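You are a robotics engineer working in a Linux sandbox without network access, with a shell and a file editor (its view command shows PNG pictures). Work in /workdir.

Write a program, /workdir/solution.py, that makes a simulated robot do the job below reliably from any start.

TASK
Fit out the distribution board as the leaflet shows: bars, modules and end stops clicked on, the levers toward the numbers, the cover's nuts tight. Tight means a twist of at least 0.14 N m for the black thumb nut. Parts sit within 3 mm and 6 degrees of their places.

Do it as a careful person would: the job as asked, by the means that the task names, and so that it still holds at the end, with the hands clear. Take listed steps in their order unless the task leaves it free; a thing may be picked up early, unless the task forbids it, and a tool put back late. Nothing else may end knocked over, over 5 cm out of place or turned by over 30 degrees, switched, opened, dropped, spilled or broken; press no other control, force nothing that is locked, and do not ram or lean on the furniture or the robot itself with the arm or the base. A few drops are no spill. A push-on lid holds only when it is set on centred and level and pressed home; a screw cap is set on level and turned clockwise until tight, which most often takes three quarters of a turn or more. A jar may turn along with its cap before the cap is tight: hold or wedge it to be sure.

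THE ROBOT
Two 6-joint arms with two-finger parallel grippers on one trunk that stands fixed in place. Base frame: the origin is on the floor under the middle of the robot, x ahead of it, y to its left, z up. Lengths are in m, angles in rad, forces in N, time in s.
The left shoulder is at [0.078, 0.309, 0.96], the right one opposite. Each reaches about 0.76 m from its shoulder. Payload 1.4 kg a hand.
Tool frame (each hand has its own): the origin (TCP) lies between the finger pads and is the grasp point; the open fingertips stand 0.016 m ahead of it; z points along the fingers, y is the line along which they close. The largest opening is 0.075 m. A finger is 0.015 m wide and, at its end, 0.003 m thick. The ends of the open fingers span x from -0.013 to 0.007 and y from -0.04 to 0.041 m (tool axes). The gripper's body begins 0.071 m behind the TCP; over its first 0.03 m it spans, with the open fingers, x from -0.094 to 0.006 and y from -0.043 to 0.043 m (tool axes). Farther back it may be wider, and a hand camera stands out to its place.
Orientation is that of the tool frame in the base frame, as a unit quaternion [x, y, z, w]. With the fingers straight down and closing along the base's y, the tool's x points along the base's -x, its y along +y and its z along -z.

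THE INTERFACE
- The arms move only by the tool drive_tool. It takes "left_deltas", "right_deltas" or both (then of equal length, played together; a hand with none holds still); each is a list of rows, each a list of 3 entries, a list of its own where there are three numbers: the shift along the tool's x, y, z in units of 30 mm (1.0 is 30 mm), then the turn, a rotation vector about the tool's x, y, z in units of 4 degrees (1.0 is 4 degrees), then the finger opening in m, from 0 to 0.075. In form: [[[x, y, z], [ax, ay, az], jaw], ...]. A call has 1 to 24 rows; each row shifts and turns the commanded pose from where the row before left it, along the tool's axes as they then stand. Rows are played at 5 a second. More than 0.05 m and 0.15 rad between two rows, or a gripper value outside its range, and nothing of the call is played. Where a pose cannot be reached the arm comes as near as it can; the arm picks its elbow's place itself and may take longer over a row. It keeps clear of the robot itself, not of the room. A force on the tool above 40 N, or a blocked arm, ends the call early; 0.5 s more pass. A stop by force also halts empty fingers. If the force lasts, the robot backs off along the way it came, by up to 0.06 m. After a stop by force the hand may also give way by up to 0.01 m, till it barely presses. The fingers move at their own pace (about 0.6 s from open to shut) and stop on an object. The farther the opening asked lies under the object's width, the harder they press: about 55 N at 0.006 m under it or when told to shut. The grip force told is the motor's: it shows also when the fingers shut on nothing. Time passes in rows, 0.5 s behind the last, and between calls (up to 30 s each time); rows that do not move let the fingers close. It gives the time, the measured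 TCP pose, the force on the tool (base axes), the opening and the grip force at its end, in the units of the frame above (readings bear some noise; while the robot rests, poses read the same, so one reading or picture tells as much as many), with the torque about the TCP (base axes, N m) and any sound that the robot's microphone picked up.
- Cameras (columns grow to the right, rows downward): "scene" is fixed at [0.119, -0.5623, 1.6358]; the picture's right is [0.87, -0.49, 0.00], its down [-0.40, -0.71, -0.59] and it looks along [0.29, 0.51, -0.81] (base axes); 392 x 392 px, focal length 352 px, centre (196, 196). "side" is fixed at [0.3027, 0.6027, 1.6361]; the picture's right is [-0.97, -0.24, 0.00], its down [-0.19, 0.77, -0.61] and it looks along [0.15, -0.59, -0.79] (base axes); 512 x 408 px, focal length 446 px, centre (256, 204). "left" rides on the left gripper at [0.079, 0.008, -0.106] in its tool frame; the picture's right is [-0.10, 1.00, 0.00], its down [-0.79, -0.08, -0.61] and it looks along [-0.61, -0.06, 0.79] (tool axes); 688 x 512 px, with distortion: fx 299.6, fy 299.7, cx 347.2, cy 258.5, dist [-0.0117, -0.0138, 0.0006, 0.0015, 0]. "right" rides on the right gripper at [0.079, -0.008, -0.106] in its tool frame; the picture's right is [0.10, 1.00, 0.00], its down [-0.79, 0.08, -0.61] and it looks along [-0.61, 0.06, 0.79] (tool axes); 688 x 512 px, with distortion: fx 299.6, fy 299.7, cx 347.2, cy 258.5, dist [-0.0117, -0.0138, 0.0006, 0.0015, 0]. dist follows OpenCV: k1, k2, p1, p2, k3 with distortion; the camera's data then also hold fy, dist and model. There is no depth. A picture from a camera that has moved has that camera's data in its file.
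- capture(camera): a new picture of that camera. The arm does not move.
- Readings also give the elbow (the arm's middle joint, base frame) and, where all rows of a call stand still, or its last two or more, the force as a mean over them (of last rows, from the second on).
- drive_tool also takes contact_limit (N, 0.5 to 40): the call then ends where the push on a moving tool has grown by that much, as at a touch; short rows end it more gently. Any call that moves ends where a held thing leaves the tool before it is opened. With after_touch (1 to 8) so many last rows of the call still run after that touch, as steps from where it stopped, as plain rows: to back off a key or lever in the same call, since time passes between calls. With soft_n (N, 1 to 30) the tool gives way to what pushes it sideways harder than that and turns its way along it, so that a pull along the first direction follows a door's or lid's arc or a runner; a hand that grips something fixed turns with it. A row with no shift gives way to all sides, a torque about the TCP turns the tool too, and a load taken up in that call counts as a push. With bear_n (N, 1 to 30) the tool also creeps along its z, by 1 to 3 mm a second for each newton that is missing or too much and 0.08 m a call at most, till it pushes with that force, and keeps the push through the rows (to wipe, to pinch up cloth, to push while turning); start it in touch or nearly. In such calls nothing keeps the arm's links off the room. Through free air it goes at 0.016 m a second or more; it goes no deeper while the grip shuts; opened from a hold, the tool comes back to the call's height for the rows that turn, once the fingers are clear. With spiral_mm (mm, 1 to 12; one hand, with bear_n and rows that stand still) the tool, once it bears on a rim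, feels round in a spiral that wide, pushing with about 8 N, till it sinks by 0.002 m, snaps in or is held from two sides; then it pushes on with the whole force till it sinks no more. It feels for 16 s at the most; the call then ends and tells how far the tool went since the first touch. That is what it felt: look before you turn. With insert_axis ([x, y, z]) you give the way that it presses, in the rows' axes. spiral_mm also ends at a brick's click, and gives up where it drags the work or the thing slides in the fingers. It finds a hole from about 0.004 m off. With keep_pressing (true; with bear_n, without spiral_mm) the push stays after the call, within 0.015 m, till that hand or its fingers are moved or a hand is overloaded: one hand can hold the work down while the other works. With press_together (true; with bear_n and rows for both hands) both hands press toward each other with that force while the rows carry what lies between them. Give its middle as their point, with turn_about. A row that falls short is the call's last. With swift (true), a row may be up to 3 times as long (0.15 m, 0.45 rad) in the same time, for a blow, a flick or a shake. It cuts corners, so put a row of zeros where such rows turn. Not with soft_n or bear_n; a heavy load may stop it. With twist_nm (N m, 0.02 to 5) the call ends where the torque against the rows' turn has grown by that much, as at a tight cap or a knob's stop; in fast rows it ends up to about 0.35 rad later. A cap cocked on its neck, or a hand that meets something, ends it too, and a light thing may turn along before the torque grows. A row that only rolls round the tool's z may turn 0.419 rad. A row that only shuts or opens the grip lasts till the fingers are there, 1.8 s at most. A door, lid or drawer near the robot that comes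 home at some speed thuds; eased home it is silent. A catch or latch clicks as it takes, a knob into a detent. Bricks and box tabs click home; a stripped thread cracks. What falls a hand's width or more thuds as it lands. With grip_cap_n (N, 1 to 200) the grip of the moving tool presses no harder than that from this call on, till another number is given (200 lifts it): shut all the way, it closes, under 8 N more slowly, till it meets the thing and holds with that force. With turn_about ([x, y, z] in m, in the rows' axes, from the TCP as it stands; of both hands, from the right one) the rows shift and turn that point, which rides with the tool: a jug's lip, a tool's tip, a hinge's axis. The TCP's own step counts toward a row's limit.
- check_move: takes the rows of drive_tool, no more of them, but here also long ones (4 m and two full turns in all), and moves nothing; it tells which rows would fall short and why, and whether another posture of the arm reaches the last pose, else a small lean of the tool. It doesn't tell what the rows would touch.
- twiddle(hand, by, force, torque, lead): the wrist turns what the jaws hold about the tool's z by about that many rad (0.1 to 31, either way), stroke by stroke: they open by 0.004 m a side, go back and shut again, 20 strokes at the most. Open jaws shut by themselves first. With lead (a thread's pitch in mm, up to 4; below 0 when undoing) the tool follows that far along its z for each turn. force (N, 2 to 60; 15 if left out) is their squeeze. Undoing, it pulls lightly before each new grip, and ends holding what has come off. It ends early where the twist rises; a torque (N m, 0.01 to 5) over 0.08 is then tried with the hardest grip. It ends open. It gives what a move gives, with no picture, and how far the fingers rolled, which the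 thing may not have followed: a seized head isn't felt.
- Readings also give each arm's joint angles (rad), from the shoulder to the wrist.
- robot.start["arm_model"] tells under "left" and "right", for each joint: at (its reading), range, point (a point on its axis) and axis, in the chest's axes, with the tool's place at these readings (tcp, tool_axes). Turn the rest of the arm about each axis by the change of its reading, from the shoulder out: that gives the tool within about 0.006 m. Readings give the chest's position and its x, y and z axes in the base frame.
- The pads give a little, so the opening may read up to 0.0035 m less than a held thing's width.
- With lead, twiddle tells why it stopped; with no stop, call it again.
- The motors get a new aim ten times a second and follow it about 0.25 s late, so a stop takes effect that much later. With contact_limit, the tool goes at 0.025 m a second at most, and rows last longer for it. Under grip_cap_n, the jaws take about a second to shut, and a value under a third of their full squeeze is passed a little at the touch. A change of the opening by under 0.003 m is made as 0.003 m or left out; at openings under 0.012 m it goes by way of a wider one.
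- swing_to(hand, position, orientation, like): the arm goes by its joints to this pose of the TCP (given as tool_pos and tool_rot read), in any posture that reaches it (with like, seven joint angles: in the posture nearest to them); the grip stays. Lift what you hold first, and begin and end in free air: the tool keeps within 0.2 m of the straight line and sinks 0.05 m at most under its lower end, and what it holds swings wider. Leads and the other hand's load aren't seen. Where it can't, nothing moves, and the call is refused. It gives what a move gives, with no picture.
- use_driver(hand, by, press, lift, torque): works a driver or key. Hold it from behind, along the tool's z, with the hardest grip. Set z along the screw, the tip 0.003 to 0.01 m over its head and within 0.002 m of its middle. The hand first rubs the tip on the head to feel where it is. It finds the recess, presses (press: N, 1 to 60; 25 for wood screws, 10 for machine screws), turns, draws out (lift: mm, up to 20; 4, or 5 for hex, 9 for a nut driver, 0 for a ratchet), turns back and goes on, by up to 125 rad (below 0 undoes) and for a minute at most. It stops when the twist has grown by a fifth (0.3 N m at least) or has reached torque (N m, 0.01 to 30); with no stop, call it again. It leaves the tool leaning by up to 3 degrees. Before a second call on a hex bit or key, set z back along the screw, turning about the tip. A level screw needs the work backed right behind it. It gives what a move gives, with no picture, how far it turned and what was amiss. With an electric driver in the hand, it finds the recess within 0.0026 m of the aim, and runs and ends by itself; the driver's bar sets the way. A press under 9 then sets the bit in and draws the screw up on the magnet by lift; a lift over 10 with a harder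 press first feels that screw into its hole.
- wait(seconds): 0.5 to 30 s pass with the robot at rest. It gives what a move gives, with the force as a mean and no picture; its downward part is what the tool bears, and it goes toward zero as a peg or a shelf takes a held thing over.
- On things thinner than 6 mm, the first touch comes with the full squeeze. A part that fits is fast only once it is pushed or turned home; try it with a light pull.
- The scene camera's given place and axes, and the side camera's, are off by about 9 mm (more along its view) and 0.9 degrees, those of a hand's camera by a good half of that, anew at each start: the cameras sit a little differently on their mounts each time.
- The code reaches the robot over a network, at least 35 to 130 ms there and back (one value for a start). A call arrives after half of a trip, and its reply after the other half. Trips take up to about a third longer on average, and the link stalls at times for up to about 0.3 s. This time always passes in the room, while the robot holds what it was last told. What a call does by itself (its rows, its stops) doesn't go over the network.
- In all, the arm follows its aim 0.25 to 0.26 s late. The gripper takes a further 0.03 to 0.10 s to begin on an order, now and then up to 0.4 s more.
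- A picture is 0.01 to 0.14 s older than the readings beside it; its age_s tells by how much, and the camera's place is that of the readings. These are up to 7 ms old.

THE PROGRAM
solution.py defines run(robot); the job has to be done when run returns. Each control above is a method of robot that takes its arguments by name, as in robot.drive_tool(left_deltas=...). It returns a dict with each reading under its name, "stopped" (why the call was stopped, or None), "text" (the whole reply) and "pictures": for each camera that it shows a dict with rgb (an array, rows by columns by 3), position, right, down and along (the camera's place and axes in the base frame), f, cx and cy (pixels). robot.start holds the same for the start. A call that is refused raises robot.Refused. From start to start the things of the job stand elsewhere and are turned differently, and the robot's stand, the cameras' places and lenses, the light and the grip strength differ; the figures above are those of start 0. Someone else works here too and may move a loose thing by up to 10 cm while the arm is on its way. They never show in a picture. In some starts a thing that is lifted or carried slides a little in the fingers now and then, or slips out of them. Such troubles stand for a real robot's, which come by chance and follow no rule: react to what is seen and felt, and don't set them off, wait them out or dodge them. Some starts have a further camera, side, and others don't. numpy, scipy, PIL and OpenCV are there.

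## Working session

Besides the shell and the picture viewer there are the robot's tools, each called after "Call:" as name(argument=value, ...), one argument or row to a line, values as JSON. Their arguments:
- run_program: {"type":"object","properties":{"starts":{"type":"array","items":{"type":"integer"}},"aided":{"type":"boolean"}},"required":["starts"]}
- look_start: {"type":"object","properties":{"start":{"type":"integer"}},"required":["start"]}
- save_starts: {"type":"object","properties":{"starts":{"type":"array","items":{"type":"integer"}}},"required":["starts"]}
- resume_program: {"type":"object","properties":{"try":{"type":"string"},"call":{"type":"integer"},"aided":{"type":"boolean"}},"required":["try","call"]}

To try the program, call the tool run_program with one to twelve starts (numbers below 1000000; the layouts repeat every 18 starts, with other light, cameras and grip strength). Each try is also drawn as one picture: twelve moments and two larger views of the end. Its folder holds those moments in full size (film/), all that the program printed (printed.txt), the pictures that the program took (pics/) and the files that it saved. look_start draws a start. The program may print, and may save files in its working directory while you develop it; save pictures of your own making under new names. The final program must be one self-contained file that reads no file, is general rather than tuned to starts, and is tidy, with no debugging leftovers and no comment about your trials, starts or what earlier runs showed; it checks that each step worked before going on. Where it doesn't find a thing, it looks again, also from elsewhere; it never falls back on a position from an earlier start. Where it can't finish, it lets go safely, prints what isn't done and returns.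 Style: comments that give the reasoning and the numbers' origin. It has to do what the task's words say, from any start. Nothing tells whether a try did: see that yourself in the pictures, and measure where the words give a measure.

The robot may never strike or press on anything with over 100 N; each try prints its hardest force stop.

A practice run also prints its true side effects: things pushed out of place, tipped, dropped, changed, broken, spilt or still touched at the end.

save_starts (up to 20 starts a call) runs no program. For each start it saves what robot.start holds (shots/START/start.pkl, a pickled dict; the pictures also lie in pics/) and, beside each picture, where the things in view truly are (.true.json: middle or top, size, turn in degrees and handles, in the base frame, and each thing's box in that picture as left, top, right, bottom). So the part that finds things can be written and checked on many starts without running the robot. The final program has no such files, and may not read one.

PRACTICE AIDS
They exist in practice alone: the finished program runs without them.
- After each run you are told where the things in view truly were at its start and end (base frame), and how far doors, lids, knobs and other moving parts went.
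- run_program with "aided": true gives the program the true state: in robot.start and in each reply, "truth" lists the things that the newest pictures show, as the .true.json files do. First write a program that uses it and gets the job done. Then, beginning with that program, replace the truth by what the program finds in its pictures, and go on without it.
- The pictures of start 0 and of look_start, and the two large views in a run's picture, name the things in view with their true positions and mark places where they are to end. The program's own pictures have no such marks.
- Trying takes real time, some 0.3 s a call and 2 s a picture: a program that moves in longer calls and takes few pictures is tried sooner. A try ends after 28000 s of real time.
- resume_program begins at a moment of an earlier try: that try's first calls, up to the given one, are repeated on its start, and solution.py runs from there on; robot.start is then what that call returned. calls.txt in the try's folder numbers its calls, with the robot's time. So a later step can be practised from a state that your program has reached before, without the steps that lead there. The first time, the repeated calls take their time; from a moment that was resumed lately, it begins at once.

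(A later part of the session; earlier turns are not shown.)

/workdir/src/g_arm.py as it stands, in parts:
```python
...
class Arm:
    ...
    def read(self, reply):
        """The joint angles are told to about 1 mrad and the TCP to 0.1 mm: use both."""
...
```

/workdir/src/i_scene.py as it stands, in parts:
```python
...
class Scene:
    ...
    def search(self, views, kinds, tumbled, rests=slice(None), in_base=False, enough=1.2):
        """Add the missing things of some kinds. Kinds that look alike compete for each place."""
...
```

```bash
cd /workdir && f(){ grep -v -E '^  [a-z]+ [a-z ]*\[|anchor|STATE|^SURVEY' | cut -c1-175; }; echo "### 113"; awk '/===== 17 cover/{f=1} f' runs/050_start113/log.txt | f | grep -v -E 'look|held|twist|call' | head -70
```

```text
### 113
===== 17 cover
   locate cover edges 0.77/341 colours 0.82 shown 0.33 [-0.27  -0.065 -0.706] [ 0.024  0.197 -0.15 ]
   settle 3 [1.942 1.131 2.406] miss 2.4 room 0.45 [11.3  3.7  1.3]
   locate cover edges 0.62/262 colours 0.77 shown 0.35 [-0.748 -1.012  0.044] [ 0.016 -0.044  0.158]
   closed 7.6 on 6.2 miss [-3.091 -3.322 -0.573]
cover: the cover has slipped (emulated)
   locate cover edges 0.29/339 colours 0.69 shown 0.33 [-5.519 -1.4   -0.645] [0.011 0.176 0.079]
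   locate cover edges 0.26/270 colours 0.62 shown 0.36 [-5.329 -0.603 -0.381] [-0.013  0.104  0.007]
   closed 0.0 on 6.2 miss [-2.359 -1.581 -2.181]
cover: the jaws have missed the cover
   locate cover edges 0.31/308 colours 0.62 shown 0.36 [-5.404  2.183 -0.18 ] [0.031 0.063 0.046]
   settle 3 [-0.344 -0.705 -3.787] miss 1.4 room 0.35 [18.6  5.   0.1]
   locate cover edges 0.16/319 colours 0.51 shown 0.35 [-4.29   0.647 -0.614] [-0.006  0.166  1.839]
   closed 0.0 on 6.2 miss [2.101 1.049 1.746]
cover: the jaws have missed the cover
   locate cover edges 0.76/323 colours 0.83 shown 0.34 [-0.466 -0.09  -0.697] [-0.061  0.206 -0.207]
   settle 3 [-2.115  1.294 -4.197] miss 2.8 room 0.39 [-15.    4.6  -1. ]
   locate cover edges 0.67/335 colours 0.76 shown 0.33 [-0.118 -1.724  0.038] [ 0.054 -0.004  0.113]
   settle 5 [ 0.6   -0.186  1.886] miss 1.5 room 0.50 [-0.6  0.3  2.1]
   closed 7.6 on 6.2 miss [-3.92   1.731 -0.671]
cover: the cover has slipped (emulated)
   locate cover edges 0.75/317 colours 0.83 shown 0.35 [ 0.118 -1.568 -0.991] [ 0.036  0.276 -0.04 ]
   settle 3 [-0.528  0.657 -2.109] miss 1.1 room 0.45 [ 5.7 -1.6  1. ]
   locate cover edges 0.62/326 colours 0.81 shown 0.33 [ 0.111  1.313 -0.274] [-0.028  0.017  0.103]
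   closed 7.6 on 6.2 miss [-2.747  2.455  0.108]
   settle 4 [-2.298  2.324 -2.324] miss 3.3 room 0.98 [-2.4  1.3 -1.9]
   hover off [-2.3  2.3 14.7] turn [0.5 0.4 0.1] F [-2.4  1.3 -1.9] w 7.6 [ 0.482 -0.038  0.812]
   lowered off [ 0.3  0.3 -1.1] turn [-0.   0.1 -0.1] F [-2.1  0.6  2.1] w 7.6 [ 0.485 -0.04   0.797] aim [0. 0.]
   pressed off [-1.2 -0.1 -1.4] turn [ 0.1  0.2 -0. ] F [-1.1  1.3  2.7] w 7.6 [ 0.485 -0.04   0.797] False
   locate cover edges 0.76/271 colours 0.85 shown 0.32 [ 0.112 -0.029 -0.194] [ 0.013 -0.021  0.185]
   rests [ 0.12  -0.02  -0.191] [ 0.014 -0.021  0.185] 1.61
===== 18 thumb nut
   locate thumb nut edges 0.94/72 colours 0.60 shown 1.00 [-0.469  0.272  0.341] [-0.018  0.075 -0.554]
   locate thumb nut edges 0.91/81 colours 0.58 shown 1.00 [0.302 0.124 0.484] [-0.014  0.08  -0.036]
   closed 20.5 on 22.0 miss [-1.433 -0.577 -0.645]
   settle 3 [ 0.755 -1.052  0.555] miss 1.3 room 0.56 [ 3.2 -2.8  0.3]
   settle 4 [ 0.808 -1.407  1.291] miss 1.7 room 0.61 [ 4.7 -2.8  2.4]
   hover off [ 0.8 -1.4  8.3] turn [-0.5 -0.7 -0.1] F [ 4.7 -2.8  2.4] w 20.5 [0.486 0.091 0.831]
   lowered off [ 0.1 -0.6  3.1] turn [-0.2 -0.2 -0.1] F [ 4.4 -2.1  3.2] w 20.5 [0.485 0.092 0.826] aim [0. 0.]
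   pressed off [-0.5 -0.2  0.6] turn [-0.1 -0.3 -0.1] F [ 2.9 -1.3  3.1] w 20.5 [0.485 0.093 0.823] False
   locate thumb nut edges 0.94/76 colours 0.59 shown 1.00 [0.031 1.498 1.436] [-0.215  0.477  0.538]
   rests [-0.004  1.415  1.369] [-0.212  0.478  0.536] 1.52
PLAN stroke left 165.6 tilt 0
   settle 4 [ 0.085 -1.16  -1.373] miss 1.5 room 0.41 [ 6.9 -2.5  0.2]
   settle 4 [ 0.881 -1.62   1.661] miss 2.2 room 0.41 [-4.5  1.7 -0.1]
   settle 4 [ 0.684 -1.246  0.687] miss 1.5 room 0.41 [ 3.6 -0.5  0.8]
   settle 4 [ 2.958 -1.021  4.41 ] miss 4.4 room 0.41 [-7.7  3.8  0.2]
thumb nut: the fingers do not get round the nut
PLAN stroke left 165.6 tilt 0
   settle 3 [-0.321  0.847 -0.299] miss 0.9 room 0.39 [ 3.8 -2.4  1. ]
   * nut ends [-0.335 -0.274  2.334] 0.86
===== 19 thumb nut
   locate thumb nut edges 0.86/83 colours 0.64 shown 1.00 [-0.383  0.487  0.199] [ 0.004 -0.001  0.603]
   locate thumb nut edges 0.85/81 colours 0.55 shown 1.00 [-2.158  0.768 -0.77 ] [-0.014 -0.02   0.05 ]
   closed 20.5 on 22.0 miss [-0.148 -0.527  2.324]
   settle 4 [0.897 1.635 0.886] miss 1.9 room 0.95 [2.1 0.1 1.1]
   hover off [0.9 1.6 7.9] turn [ 0.  -0.2  0.1] F [2.1 0.1 1.1] w 20.5 [0.485 0.093 0.817]
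   lowered off [1.9 1.8 3.4] turn [ 0.  -0.4  0.1] F [-2.1 -1.1  3.2] w 20.5 [0.485 0.093 0.817] aim [0. 0.]
   pressed off [5.1 2.5 3.8] turn [ 0.1 -0.4  0.2] F [ 0.5 -0.6  2.1] w 20.5 [0.485 0.093 0.817] False
   settle 4 [-0.485  0.103 -1.872] miss 0.7 room 0.95 [ 0.5  0.  -2.1]
   hover off [-0.5  0.1  5.1] turn [-0.1  0.5  0.1] F [ 0.5  0.  -2.1] w 20.5 [0.485 0.093 0.817]
   lowered off [2.1 1.6 3.5] turn [ 0.2 -0.5  0.1] F [-4.4 -1.6  4.3] w 20.5 [0.485 0.093 0.817] aim [0. 0.]
   pressed off [5.6 0.9 3.6] turn [ 0.2 -0.5  0. ] F [-5.9 -1.1  2.7] w 20.5 [0.485 0.093 0.817] False
   settle 4 [-0.43   0.074 -2.347] miss 0.8 room 0.95 [-2.1 -0.9 -3.2]
   hover off [-0.4  0.1  4.7] turn [-0.1  0.7  0. ] F [-2.1 -0.9 -3.2] w 20.5 [0.485 0.093 0.817]
   lowered off [1.9 2.2 3.6] turn [ 0.2 -0.6  0.2] F [ 2.7 -0.8  5.3] w 20.5 [0.485 0.093 0.817] aim [0. 0.]
   pressed off [5.2 2.1 3.7] turn [ 0.2 -0.5  0.2] F [-4.9 -1.1  0.5] w 20.5 [0.485 0.093 0.817] False
   settle 4 [ 0.102  0.089 -1.954] miss 0.6 room 0.95 [ 2.4  1.3 -1.8]
   hover off [0.1 0.1 5. ] turn [0.  0.6 0.2] F [ 2.4  1.3 -1.8] w 20.5 [0.485 0.093 0.817]
   lowered off [2.2 2.3 3.5] turn [ 0.3 -0.6  0.3] F [-2.1 -1.6  1.8] w 20.5 [0.485 0.093 0.817] aim [0. 0.]
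```

```bash
cd /workdir && f(){ grep -v -E '^  [a-z]+ [a-z ]*\[|anchor|STATE|^SURVEY' | cut -c1-175; }; awk '/===== 19 thumb/{f=1} f' runs/050_start113/log.txt | f | grep -E 'lowered|look|^[a-zA-Z]|rests|held' | cut -c1-140 | awk '{ if ($1=="lowered") print $2,$3,$4,$5,$6, $(NF-2),$(NF-1),$NF; else print }' | head -64; grep -E '^  thumb' runs/050_start113/log.txt | tail -4
```

```text
PLAN thumb nut piR40/22 fiR40/22 1.4 t=2678 call 1552 cpu 697
   [look 1555 right]
   [look 1557 right]
   held thumb nut edges 0.81/0 colours 0.60 shown 1.00 [ 0.2 -0.1  0.1][-0.   0.2  0. ] wide 0.81 [ 0.2 -0.1  0.1][-0.2  0.3 -0. ]
   [look 1566 right]
PLAN thumb nut fiR41/22 1.3 t=2700 call 1566 cpu 701
   held thumb nut edges 0.83/0 colours 0.74 shown 1.00 [ 0.2 -0.2  0.1][-0.   0.1 -0. ] wide 0.90 [ 0.3  0.3 -0. ][-0.7  0.1  0.8]
   [look 1568 right]
   held thumb nut edges 0.84/0 colours 0.74 shown 1.00 [0.2 0.3 0.1][-0.1  0.2  0.1] wide 0.84 [ 0.2 -0.5  0.1][ 0.4  0.  -0.7]
   [look 1571 right]
off [1.9 1.8 3.4] turn aim [0. 0.]
off [2.1 1.6 3.5] turn aim [0. 0.]
off [1.9 2.2 3.6] turn aim [0. 0.]
   held thumb nut edges 0.82/0 colours 0.74 shown 1.00 [ 0.2 -0.2  0.1][ 0.   0.3 -0. ] wide 0.85 [0.2 0.5 0.1][-0.6  0.1  0.7]
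   [look 1593 right]
off [2.2 2.3 3.5] turn aim [0. 0.]
off [3.1 0.8 3.7] turn aim [0. 0.]
off [2.1 1.6 3.4] turn aim [0. 0.]
   held thumb nut edges 0.84/0 colours 0.75 shown 1.00 [0.2 0.  0.1][-0.   0.2  0. ] wide 0.84 [ 0.2 -0.4  0.1][ 0.2  0.2 -0.4]
   [look 1615 right]
off [2. 1.6 3.2] turn aim [0. 0.]
off [2.2 1.2 3.3] turn aim [0. 0.]
off [3. 0.3 3.4] turn aim [0. 0.]
   held thumb nut edges 0.84/0 colours 0.74 shown 1.00 [0.2 0.3 0.1][-0.1  0.2  0.1] wide 0.85 [0.2 0.4 0.1][-0.5  0.1  0.6]
   [look 1637 right]
off [1.7 0.3 3.1] turn aim [0. 0.]
off [1.7 1.6 3.1] turn [-0.2 0. ]
off [2.3 0.7 3.2] turn aim [-0.3 -0.2]
thumb nut: the thumb nut does not go in
PLAN thumb nut seR40/22 piR10/22 fiR10/22 1.6 t=2805 call 1658 cpu 707
DROP thumb nut [ 0.391 -0.348  0.834] height 87 call 1659
thumb nut: the thumb nut has slipped (emulated)
PLAN thumb nut piR10/22 fiR10/22 0.3 t=2973 call 1774 cpu 736
   [look 1776 right]
thumb nut: the thumb nut is not where it was
WATCHDOG
GAVE UP thumb nut
END t=3044 calls 1815
wall 6117 cpu 741
  thumb nut [ 0.698 -0.266  0.747] 1.47
  thumb nut [0.296 0.049 0.747] 1.51
  thumb nut [ 0.697 -0.267  0.747] 1.53
  thumb nut [0.271 0.066 0.747] 1.01
```

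```bash
cd /workdir && cat > tmp/fs.py <<'E'
import re,glob,sys,numpy as np,collections
V=r'\[([^\]]*)\]'
def vec(s): return np.array(s.split(),float)
rows=[]; fits=collections.defaultdict(list)
for run in sorted(glob.glob('runs/0*_start*')):
    if run<'runs/'+sys.argv[1]: continue
    try: L=open(run+'/log.txt').read().split('\n')
    except Exception: continue
    kind=None; cur=None; att=0
    for l in L:
        if l.startswith('PLAN') and ' fi' in l: kind=re.match(r'PLAN ([a-z ]+?) [a-z]{2}[LR]',l).group(1); 
        if l.startswith('PLAN'): att=0
        m=re.match(r'   (hover|lowered|pressed) off '+V+' turn '+V,l)
        if not m: continue
        if m.group(1)=='hover': cur=dict(run=run,kind=kind,hover=vec(m.group(2)),att=att); rows.append(cur); att+=1
        elif m.group(1)=='lowered': cur['low']=vec(m.group(2)); cur['aim']=vec(re.search(r'aim '+V,l).group(1))
        else: cur['press']=vec(m.group(2)); cur['turn']=vec(m.group(3)); cur['click']=l.endswith('True')
rows=[r for r in rows if 'low' in r]
def group(k): return 'module' if any(w in k for w in('breaker','switch','blank')) else 'bar' if k.endswith(' bar') else k
G=collections.defaultdict(list)
for r in rows: G[group(r['kind'])].append(r)
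if __name__=='__main__':
  for g,R in G.items():
    n=sum(r['att']==0 for r in R); print(g,'fits',n,'attempts',len(R),'hist',np.bincount([r['att'] for r in R]))
  R=G['module']+G['end stop']
  for lo,hi in zip([0,1,2,3,4,5],[1,2,3,4,5,20]):
    for high in (0,1):
        S=[r for r in R if lo<=abs(r['low'][0])<hi and (r['low'][2]>2.5)==high and 'press' in r]
        print('x',lo,hi,'high',high,len(S),'clicked',sum(r['click'] for r in S))
  for g in G:
    R=G[g]; P=[(a['low'][:2]-a['aim'],b['low'][:2]-b['aim']) for a,b in zip(R,R[1:]) if b['att']==a['att']+1]
    if len(P)>3:
        A,B=np.array(P).transpose(1,0,2); print(g,len(P),'slope',(A*B).sum(0)/(A*A).sum(0),'rms',B.std(0).round(1),np.sqrt((B**2).mean(0)).round(1))
  print('down, no click')
  for r in G['module']+G['end stop']:
    if 'press' in r and not r['click'] and r['press'][2]<2: print(r['run'][5:],r['kind'],r['att'],r['low'],r['press'],r['turn'])
E
python tmp/fs.py 044 | head -70
```

```text
bar fits 45 attempts 84 hist [45 13  7  5  5  3  2  2  1  1]
cable entry fits 40 attempts 77 hist [40 13  5  4  4  3  3  1  1  1  1  1]
module fits 160 attempts 203 hist [160  17   9   4   3   2   2   2   1   1   1   1]
end stop fits 24 attempts 82 hist [24  7  6  5  5  5  5  5  5  5  5  5]
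busbar fits 10 attempts 10 hist [10]
cover fits 8 attempts 8 hist [8]
thumb nut fits 18 attempts 65 hist [18  8  8  7  7  5  2  2  2  2  2  2]
x 0 1 high 0 158 clicked 133
x 0 1 high 1 25 clicked 7
x 1 2 high 0 41 clicked 27
x 1 2 high 1 15 clicked 3
x 2 3 high 0 3 clicked 3
x 2 3 high 1 17 clicked 0
x 3 4 high 0 1 clicked 1
x 3 4 high 1 15 clicked 0
x 4 5 high 0 0 clicked 0
x 4 5 high 1 3 clicked 0
x 5 20 high 0 1 clicked 0
x 5 20 high 1 5 clicked 0
bar 39 slope [0.43318355 0.44685891] rms [1.6 1.3] [2.  1.3]
cable entry 37 slope [0.61023338 0.87448576] rms [1.6 1.7] [1.7 1.9]
module 43 slope [0.3268273  0.87854372] rms [2.3 1.4] [2.5 1.7]
end stop 58 slope [0.17167456 0.80309566] rms [1.7 1.7] [1.7 1.7]
thumb nut 47 slope [0.61414039 0.6991773 ] rms [1.4 0.9] [1.8 1.2]
down, no click
047_start100 blue breaker 0 [-0.7  1.2  1.1] [-0.2 -0.2 -0.2] [0.1 0.1 0.1]
047_start101 leakage breaker 0 [ 1.  -1.5 -0.8] [-0.3 -1.6 -0.9] [-0.2 -0.2  0.1]
047_start102 green breaker 7 [-2.1  2.2  7.9] [-1.2  0.9  1.3] [0.5 0.2 0.3]
047_start105 red breaker 0 [-0.8  0.  -0.1] [-0.1 -1.9  1.1] [-0.4  1.8 -0. ]
047_start106 red breaker 0 [-0.6 -1.3  0.5] [ 0.1 -3.4  0.5] [-0.4  0.5 -0. ]
050_start116 red breaker 3 [-0.4  1.6  0.5] [ 0.3 -0.2  0.3] [-0.2  1.9 -0.6]
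050_start116 red breaker 2 [-0.6  0.7  0.8] [ 0.8 -1.4  1. ] [-0.1  2.2 -0.9]
050_start116 red breaker 3 [ 6.8 -0.2  1.4] [ 8.1 -1.1  1.1] [ 0.3  0.6 -0.7]
047_start103 end stop 0 [-0.7 -1.   0.1] [-0.8  0.5 -0.6] [ 0.1  0.3 -0.2]
047_start103 end stop 2 [-1.6  0.2  0.1] [-0.8  2.4 -0.3] [ 0.4  0.2 -0.2]
047_start103 end stop 5 [-0.4  0.4  2.7] [-1.2  4.6 -0.2] [0.8 0.3 0. ]
047_start103 end stop 6 [-1.4  0.9  0.1] [-0.4  3.6 -0.2] [ 0.3  0.3 -0.1]
047_start103 end stop 9 [-1.   0.7  2.1] [-1.4  3.7 -0.6] [ 0.7  0.3 -0.2]
047_start103 end stop 10 [1.6 0.1 4.5] [-1.3  5.6 -0.6] [ 1.   0.2 -0.1]
047_start103 end stop 11 [ 2.  -3.3  4.6] [-1.6  1.5 -0.3] [1.  0.2 0.3]
047_start103 end stop 0 [-1.9 -0.9 -0. ] [-1.   1.1 -0.4] [-0.  -0.   0.1]
047_start103 end stop 1 [ 0.4 -1.2  3.5] [-0.4  4.2  0.2] [ 0.6 -0.   0.1]
047_start103 end stop 2 [-0.6 -0.9 -0.1] [-0.5  1.2 -0.4] [ 0.2 -0.1 -0.3]
047_start103 end stop 4 [ 0.6 -0.7  3.4] [-0.6  4.6 -0.3] [ 0.7  0.2 -0.3]
047_start103 end stop 5 [-1.3  0.4  0.7] [-1.2  2.3 -0.3] [ 0.3  0.2 -0.2]
047_start103 end stop 6 [-1.5  0.8 -0.6] [-0.8  3.3 -0.9] [ 0.2  0.1 -0.4]
047_start103 end stop 7 [-1.2  0.5 -0.3] [-1.   3.1 -0.8] [ 0.2  0.3 -0.4]
047_start103 end stop 11 [-0.1  0.4  2.7] [-1.   5.1 -0.4] [ 0.5  0.4 -0.3]
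047_start103 end stop 0 [-0.6 -0.9  2.5] [-0.5  2.7  0.1] [ 0.3 -0.2 -0.2]
047_start105 end stop 0 [0.3 1.3 0.7] [0.3 1.1 0.6] [-0.3 -0.2  0.2]
047_start105 end stop 1 [-1.4  0.1  4. ] [ 0.9 -1.3  0.7] [-0.6 -0.5  0.3]
047_start105 end stop 3 [-1.1  1.4  3.2] [ 0.9 -0.7  0.2] [-0.5 -0.   0.2]
047_start105 end stop 4 [ 1.   0.9 -0.8] [ 0.8  0.7 -0.4] [-0.1 -0.1 -0.2]
047_start105 end stop 5 [-0.   0.6  2.7] [ 1.7 -1.8 -0.3] [-0.7 -0.2  0.3]
047_start105 end stop 9 [ 0.2 -0.2  2.3] [ 1.3 -1.4 -0.6] [-0.5  0.  -0. ]
047_start105 end stop 10 [-0.8  0.3  2.9] [ 1.2 -3.  -1.2] [-0.8 -0.3 -0.1]
047_start105 end stop 0 [ 0.6  0.2 -0.7] [ 0.4  0.1 -0.3] [0.  0.  0.1]
047_start105 end stop 1 [-0.   0.5  0.3] [ 0.   0.4 -0.4] [ 0.1  0.1 -0.2]
047_start105 end stop 2 [ 1.   0.4 -1.4] [ 0.8 -1.6 -2.6] [-0.2 -0.1  0.6]
047_start105 end stop 3 [-0.3  0.5  1. ] [ 0.9 -1.3 -2.2] [-0.1 -0.1  0.2]
047_start105 end stop 4 [0.1 1.2 0.7] [0.3 1.3 0.9] [ 0.2 -0.1  0.2]
047_start105 end stop 5 [0.8 0.2 0.6] [ 0.3 -1.   0.9] [ 0.1 -0.3  0.1]
047_start105 end stop 6 [-0.2 -0.4 -0. ] [-0.2  0.1  0.1] [ 0.2  0.1 -0.3]
047_start105 end stop 7 [ 0.7 -0.6 -0.3] [ 0.4 -0.6  0. ] [ 0.1  0.1 -0.1]
047_start105 end stop 8 [-0.3 -0.2  2.5] [ 0.8 -2.2  0.3] [-0.2 -0.1 -0.2]
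047_start105 end stop 9 [-0.1 -0.1  2.8] [ 0.4 -3.   0.2] [-0.4 -0.2  0.4]
047_start105 end stop 10 [-0.3 -1.1  2.5] [ 0.6 -3.7  0.2] [-0.8 -0.1  0.2]
047_start105 end stop 11 [ 1.  -1.4 -0.2] [ 0.8 -1.6  0.1] [ 0.  -0.  -0.1]
047_start105 end stop 0 [ 0.6  1.4 -0.3] [ 0.5  1.1 -0.4] [-0.   0.1  0.1]
047_start105 end stop 1 [ 0.4  0.2 -0.7] [ 0.4 -0.3 -0.3] [ 0.   0.2 -0.4]
```

```bash
cd /workdir && python tmp/fs.py 050 | head -7; cat > tmp/fs2.py <<'E'
import sys; k=sys.argv[2]; __name__='x'; exec(open('tmp/fs.py').read())
for r in G[k]: print(r['run'][5:] if r['att']==0 else ' '*12,r['att'],'aim',r['aim'],'hov',r['hover'],'low',r['low'],'pr',r.get('press'),r.get('click') or '')
E
python tmp/fs2.py 044 'thumb nut' | head -70; python tmp/fs2.py 050 'end stop' | head -20
```

```text
bar fits 22 attempts 48 hist [22  7  5  4  4  2  1  1  1  1]
cable entry fits 20 attempts 40 hist [20  7  2  2  2  1  1  1  1  1  1  1]
module fits 71 attempts 91 hist [71  5  3  3  2  1  1  1  1  1  1  1]
end stop fits 7 attempts 8 hist [7 1]
busbar fits 4 attempts 4 hist [4]
cover fits 3 attempts 3 hist [3]
thumb nut fits 7 attempts 20 hist [7 2 2 1 1 1 1 1 1 1 1 1]
047_start100 0 aim [0. 0.] hov [-0.8  0.5  5.3] low [-0.4  0.3  4.3] pr [-1.5 -0.4  2.5] 
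             1 aim [0.5 0. ] hov [ 2.6 -1.  10.1] low [-0.6 -0.2  4. ] pr [-1.5 -0.   2.5] 
             2 aim [1. 0.] hov [0.8 0.2 6.3] low [1.1 0.1 5.2] pr [-1.8  0.4  2.2] 
             3 aim [-0.   1.2] hov [-1.1  1.2  3.7] low [-0.5  1.2  2.5] pr [-1.1  0.2  2.3] 
             4 aim [ 0.3 -1.2] hov [ 0.5 -1.8  7. ] low [ 1.3 -1.4  5.5] pr [ 1.4 -1.1  6. ] 
             5 aim [0.7 1.3] hov [1.1 0.5 9.3] low [-0.7  1.2  1.8] pr [-1.7  0.1  1.9] 
047_start100 0 aim [0. 0.] hov [-1.3  1.5  8. ] low [0.2 2.2 4.1] pr [0.3 2.4 4.5] 
             1 aim [0. 0.] hov [0.8 0.1 7.3] low [0.3 0.7 4.2] pr [0.5 1.4 4.2] 
             2 aim [-0.7 -0.3] hov [-1.2 -0.2  6. ] low [0.3 1.3 4.2] pr [0.7 2.1 4.5] 
             3 aim [-0.7 -0.5] hov [-2.5 -0.4  6.1] low [0.8 0.2 3.7] pr [0.7 0.7 4.6] 
             4 aim [-1.2 -0.3] hov [-1.4 -0.9  6. ] low [0.2 1.6 4. ] pr [0.5 1.3 4.6] 
             5 aim [-1.2 -0.3] hov [-1.6 -1.1  7.5] low [-1.7 -0.9  3.1] pr [-1.9 -0.8  1. ] 
047_start101 0 aim [0. 0.] hov [ 3.3 -1.5 10.1] low [ 0.  -0.7  3.3] pr [-0.9 -0.1  0.7] 
047_start101 0 aim [0. 0.] hov [0.3 0.  8.5] low [0.8 0.8 3.5] pr [-0.   0.5  2.4] 
             1 aim [ 0.2 -0.5] hov [-0.9 -0.4  7.4] low [2.9 1.  5.9] pr [2.8 2.  4.5] 
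             2 aim [-0.7  0. ] hov [-0.7  0.5  6.8] low [-0.   0.8  3.2] pr [-0.1  1.   2.9] 
             3 aim [ 0.5 -0.8] hov [ 1.3  0.4 10. ] low [1.7 1.6 4.4] pr [0.5 2.1 3.9] 
             4 aim [-0.  -0.7] hov [-0.  -0.5  6.5] low [0.6 0.5 4.7] pr [-0.3  1.7  4. ] 
             5 aim [-0.8 -0.5] hov [-0.6 -0.7  6.6] low [-0.4 -0.2  2.3] pr [-0.6  0.1  0.4] 
047_start104 0 aim [0. 0.] hov [-0.1  0.2  7.2] low [-0.1  0.5  2.8] pr [-0.7  0.2  0.3] 
047_start104 0 aim [0. 0.] hov [0.9 1.4 8.3] low [-0.1  1.7  3. ] pr [-0.2  0.1  0.8] 
047_start106 0 aim [0. 0.] hov [0.  0.6 6.7] low [ 3.  -1.   3.5] pr [ 3.3 -0.8  4.4] 
             1 aim [ 0.2 -0. ] hov [ 3.2 -1.1  8.7] low [ 5.  -1.   3.8] pr [4.7 0.1 4.2] 
             2 aim [ 0.2 -0. ] hov [1.2 0.1 7.5] low [ 3.1 -0.4  3.4] pr [3.9 1.  4.1] 
             3 aim [ 0.2 -0. ] hov [1.3 0.4 8.1] low [2.9 0.5 3.1] pr [3.2 0.8 3.7] 
             4 aim [ 0.2 -0. ] hov [0.8 0.2 7.5] low [-0.2  0.1  0.1] pr [ 0.3  1.3 -0.6] 
047_start106 0 aim [0. 0.] hov [0.2 0.1 8.8] low [1.  0.4 4.4] pr [-0.1 -2.1  0.8] 
047_start108 0 aim [0. 0.] hov [ 0.  -0.   6.2] low [-0.5  0.5 -0.5] pr [-1.1 -1.3 -0.2] 
047_start108 0 aim [0. 0.] hov [-0.4  1.1  7.2] low [-1.   1.8  4.6] pr [0.7 2.9 5.1] 
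             1 aim [-0.5 -0.3] hov [ 0.6 -1.   6.9] low [2.  1.7 5. ] pr [2.9 1.9 5.7] 
             2 aim [-0.5 -0.3] hov [0.1 0.4 7.3] low [-0.9 -0.4  4.3] pr [-1.2 -0.8  4.4] 
             3 aim [0.5 0. ] hov [-1.2 -0.6  4.9] low [-0.9  0.7  3.5] pr [-1.2 -0.2  4.2] 
             4 aim [ 0.5 -0.2] hov [ 0.6 -0.2  6.8] low [3.1 1.8 4.3] pr [6.  2.5 6. ] 
             5 aim [ 0.8 -0.2] hov [1.4 1.4 7.7] low [1.7 1.1 4.3] pr [2.4 1.6 4.9] 
             6 aim [ 0.5 -0.5] hov [ 1.3 -0.6  6.9] low [0.4 1.3 4.2] pr [2.5 1.  5. ] 
             7 aim [ 0.5 -0.7] hov [ 1.  -0.6  7.1] low [-0.  1.  4.] pr [1.8 1.  4.7] 
             8 aim [ 0.5 -0.7] hov [-0.1  1.1  6.2] low [1.5 1.7 4.1] pr [3.4 1.2 4.9] 
             9 aim [ 0.5 -0.7] hov [ 1.4 -1.   6.6] low [1.7 1.  4.2] pr [2.9 0.7 4.3] 
             10 aim [ 0.5 -0.7] hov [ 1.  -1.   6.8] low [1.4 0.5 4.1] pr [3.5 0.7 4.7] 
             11 aim [ 0.3 -1. ] hov [ 1.1 -2.   7.4] low [ 1.9 -0.3  4.2] pr [ 3.3 -0.5  4.6] 
047_start108 0 aim [0. 0.] hov [-0.5  0.8  8.4] low [-1.4  0.7  3.7] pr [-1.3 -0.6  3.6] 
             1 aim [0.5 0. ] hov [ 0.6 -1.7  7.6] low [2.7 0.9 4.8] pr [5.2 1.  5.3] 
             2 aim [ 0.  -0.2] hov [0.7 0.5 6.9] low [0.9 0.7 4.4] pr [3.8 0.1 5.2] 
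             3 aim [-0.2 -0.5] hov [-0.6  0.4  6.8] low [0.6 0.  4.3] pr [ 1.5 -0.   4.6] 
             4 aim [-0.7 -0.8] hov [-0.2  0.1  7.3] low [-1.8 -1.7  2.7] pr [-1.9 -3.   1.1] 
050_start112 0 aim [0. 0.] hov [ 0.1 -0.   6.8] low [-0.6 -0.1  1.4] pr [-0.8 -0.2  1.6] 
050_start112 0 aim [0. 0.] hov [-0.4  0.5  6.5] low [ 0.1 -0.5  1.8] pr [ 0.2 -0.8  0.3] 
050_start113 0 aim [0. 0.] hov [ 0.8 -1.4  8.3] low [ 0.1 -0.6  3.1] pr [-0.5 -0.2  0.6] 
050_start113 0 aim [0. 0.] hov [0.9 1.6 7.9] low [1.9 1.8 3.4] pr [5.1 2.5 3.8] 
             1 aim [0. 0.] hov [-0.5  0.1  5.1] low [2.1 1.6 3.5] pr [5.6 0.9 3.6] 
             2 aim [0. 0.] hov [-0.4  0.1  4.7] low [1.9 2.2 3.6] pr [5.2 2.1 3.7] 
             3 aim [0. 0.] hov [0.1 0.1 5. ] low [2.2 2.3 3.5] pr [6.  3.1 0.1] 
             4 aim [0. 0.] hov [-0.1 -0.5  5.9] low [3.1 0.8 3.7] pr [5.6 1.9 3.4] 
             5 aim [0. 0.] hov [-0.2 -0.   5.5] low [2.1 1.6 3.4] pr [5.  1.2 3.4] 
             6 aim [0. 0.] hov [-0.4  0.2  5. ] low [2.  1.6 3.2] pr [6.2 2.7 0. ] 
             7 aim [0. 0.] hov [-0.9  0.5  4.9] low [2.2 1.2 3.3] pr [6.5 1.6 0.2] 
             8 aim [0. 0.] hov [-0.5  0.7  4.4] low [3.  0.3 3.4] pr [ 6.6  2.1 -0. ] 
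             9 aim [0. 0.] hov [-0.1  0.9  5.4] low [1.7 0.3 3.1] pr [5.1 1.6 3.3] 
             10 aim [-0.2  0. ] hov [-0.8  1.1  5.4] low [1.7 1.6 3.1] pr [5.4 2.4 3. ] 
             11 aim [-0.3 -0.2] hov [-0.7  0.   4.4] low [2.3 0.7 3.2] pr [ 6.2  2.1 -0.5] 
050_start119 0 aim [0. 0.] hov [-0.3  0.4  7.6] low [1.6 0.2 5.2] pr [1.4 1.1 5.5] 
             1 aim [-0.5  0.5] hov [-0.4  0.7  6.6] low [ 2.  -0.3  5.1] pr [1.7 0.2 5.5] 
             2 aim [-0.5  0.5] hov [-0.5  0.2  7.8] low [-0.9  1.2  1.2] pr [-0.9  1.9  1.5] 
050_start119 0 aim [0. 0.] hov [-1.6  1.6  2.4] low [-0.6  1.   1. ] pr [-1.5  1.6  0.8] 
050_start119 0 aim [0. 0.] hov [1.4 1.1 8.6] low [0.5 0.4 3.6] pr [ 0.2 -2.  -0.1] 
050_start112 0 aim [0. 0.] hov [-0.5 -1.1  9. ] low [1.  1.1 2.5] pr [1.8 2.3 0.2] True
050_start112 0 aim [0. 0.] hov [-0.5  1.1  8.7] low [ 0.3 -1.8  0.1] pr [ 1.3 -1.  -1.5] True
050_start113 0 aim [0. 0.] hov [-0.7  0.6  7.8] low [-1.  -2.6  0.8] pr [-1.3 -2.  -0. ] True
050_start113 0 aim [0. 0.] hov [-0.1  0.5  8.2] low [ 1.1 -1.5  0.4] pr [ 0.4 -0.3 -0.7] True
050_start114 0 aim [0. 0.] hov [-0.2 -0.3  7.7] low [0.5 1.8 0.3] pr [ 0.8  0.3 -0.6] True
050_start119 0 aim [0. 0.] hov [ 0.5 -1.5  7.4] low [-3.8  0.9  4.6] pr [-3.4  1.7  5. ] 
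             1 aim [0.  0.2] hov [ 0.9 -0.9  7.2] low [-1.   2.2  4.1] pr [0.5 1.6 0.5] True
050_start119 0 aim [0. 0.] hov [ 0.4 -1.4  7.9] low [-2.1 -0.3  1.3] pr [-0.1 -2.4 -2.1] True
```

```bash
cd /workdir && f(){ grep -v -E '^  [a-z]+ [a-z ]*\[|anchor|STATE|^SURVEY' | cut -c1-175; }; awk '/DROP leak/{f=1} f' runs/050_start118/log.txt | f | head -32;  awk '/DROP leak/{f=1} f' runs/050_start118/log.txt | grep -E '^  leak' | head -1; echo; awk '/DROP green bar/{f=1} f' runs/050_start113/log.txt | grep -E '^  green bar|look|closed|PLAN|^green' | head -44 | cut -c1-130
```

```text
DROP leakage breaker [ 0.518 -0.234  0.88 ] height 102 call 298
leakage breaker: the leakage breaker has slipped (emulated)
PLAN leakage breaker piR11/36 ofR64/36 taL71/45 seL30/45 piL20/45 fiL20/45 3.2 t=478 call 318 cpu 123
   [look 320 right]
   locate leakage breaker edges 0.43/164 colours 0.75 shown 0.88 [-2.759  3.261 -0.65 ] [ 0.012 -0.064  0.393]
   [look 323 right]
   locate leakage breaker edges 0.31/130 colours 0.61 shown 1.00 [ 0.041 -0.147 -0.992] [ 0.028 -0.075 -0.004]
   closed 35.4 on 35.6 miss [-0.64   0.047 -0.229]
   held leakage breaker edges 0.31/0 colours 0.65 shown 1.00 [ 0.1  0.4 -0.1][ 0.  -1.8  0.2] wide 0.32 [-4.6 -0.1  2.8][ 2.4 -9.6  0.2]
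   [look 328 right]
PLAN leakage breaker ofR51/36 taL76/45 seL40/45 piL20/45 fiL20/45 3.0 t=504 call 328 cpu 125
   held leakage breaker edges 0.35/0 colours 0.60 shown 1.00 [-0.   0.4  0. ][-0.  -1.8  0.2] wide 0.36 [-1.7  0.2 11.8][ -1.9 -16.5  -0.4]
   [look 330 right]
   [look 332 left]
   locate leakage breaker edges 0.15/231 colours 0.40 shown 0.95 [-4.184 -3.037 -2.003] [ 2.068 -1.726  1.421]
   * offered 0.62 0.61 0.65 0.55 0.55 0.57 0.67
leakage breaker: the left hand does not see the leakage breaker
PLAN leakage breaker ofR64/36 taL63/45 seL40/45 piL20/45 fiL20/45 3.0 t=515 call 332 cpu 128
   held leakage breaker edges 0.45/0 colours 0.72 shown 1.00 [0.7 0.4 0.1][ 0.2 -1.1  0. ] wide 0.43 [ 0.1  0.1 -6. ][ 2.2 -8.1  0.4]
   [look 335 right]
   [look 337 left]
   locate leakage breaker edges 0.19/251 colours 0.46 shown 0.95 [ 2.618 -3.032 -1.739] [-3.186 -1.778 -3.509]
   * offered 0.63 0.70 0.62 0.65 0.62 0.81 0.69
leakage breaker: the left hand does not see the leakage breaker
PLAN leakage breaker ofR63/36 taL62/36 seL20/36 piR20/45 fiR20/45 3.3 t=530 call 337 cpu 130
   held leakage breaker edges 0.37/0 colours 0.71 shown 1.00 [-1.2  0.3 -0.3][-0.   1.4  0.1] wide 0.43 [-8.6  0.2  2.9][-0.8 -0.6 -0.5]
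   [look 340 right]
   [look 342 left]
   locate leakage breaker edges 0.13/268 colours 0.57 shown 0.99 [ 2.118  2.335 -2.921] [ 1.663  0.413 -0.773]
   * offered 0.58 0.62 0.69 0.68 0.70 0.70 0.64
leakage breaker: the left hand does not see the leakage breaker
PLAN leakage breaker ofR83/36 taL51/45 seL30/45 piR30/45 fiR30/45 3.3 t=545 call 342 cpu 135
  leakage breaker [ 0.491 -0.336  0.778] 1.24

green bar: the green bar has slipped (emulated)
  green bar [ 0.308 -0.101  0.747] PROPPED 1.24
PLAN green bar piR36/22!~10 seR20/22 piL0/22 ofL67/22 taR35/12 fiR20/12 5.7 t=168 call 96 cpu 82
   [look 98 right]
   [look 102 right]
   closed 12.9 on 22.0 miss [0.463 1.721 0.292]
green bar: the jaws have missed the green bar
PLAN green bar piR36/22!~10 seR20/22 piL0/22 ofL67/22 taR35/12 fiR20/12 6.2 t=205 call 111 cpu 89
   [look 113 right]
green bar: the green bar is not where it was
  green bar [ 0.312 -0.102  0.744] PROPPED 1.12
PLAN green bar piL8/22~-10 ofL66/22 taR35/12 fiR20/12 3.7 t=239 call 134 cpu 106
   [look 136 left]
   [look 141 left]
   closed 12.9 on 22.0 miss [-0.195 -1.866 -2.007]
green bar: the jaws have missed the green bar
PLAN green bar piL5/22 ofL66/22 taR35/12 fiR20/12 3.8 t=272 call 145 cpu 113
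   [look 147 left]
   [look 152 left]
   closed 12.9 on 22.0 miss [ 0.901 -2.366  0.131]
green bar: the jaws have missed the green bar
PLAN green bar piR14/22 seR10/22 piL10/22 ofL66/22 taR35/12 fiR20/12 4.1 t=292 call 158 cpu 120
   [look 161 right]
   [look 166 right]
   closed 12.9 on 22.0 miss [ 2.365 -3.548 -1.996]
green bar: the jaws have missed the green bar
  green bar [ 0.311 -0.101  0.748] PROPPED 1.16
PLAN green bar piR9/22 seR0/22 piL10/22 ofL66/22 taR35/12 fiR20/12 3.8 t=382 call 214 cpu 152
   [look 216 right]
   [look 220 right]
   closed 12.9 on 22.0 miss [-0.329 -0.297 -0.829]
green bar: the jaws have missed the green bar
PLAN green bar piL6/22 ofL45/22 taR44/12 fiR20/12 4.2 t=417 call 224 cpu 159
   [look 227 left]
   [look 232 left]
   closed 12.9 on 22.0 miss [2.092 1.091 0.266]
green bar: the jaws have missed the green bar
PLAN green bar piL24/22 ofL52/22 taR37/12 fiR30/12 4.0 t=444 call 238 cpu 165
   [look 240 left]
   [look 245 left]
   closed 12.9 on 22.0 miss [-0.812 -0.794 -0.132]
green bar: the jaws have missed the green bar
  green bar [ 0.306 -0.106  0.751] 1.12
PLAN green bar piR10/12 fiR11/12 1.4 t=497 call 274 cpu 216
```

```bash
cd /workdir && python dev/looks.py 050_start118 320 332 && cp tmp/a.png tmp/b.png && python dev/looks.py 050_start113 98 216 && python -c "
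import cv2,numpy as np
cv2.imwrite('tmp/a.png',np.vstack([cv2.imread('tmp/b.png'),cv2.imread('tmp/a.png')]))"
```

```text
(no output)
```

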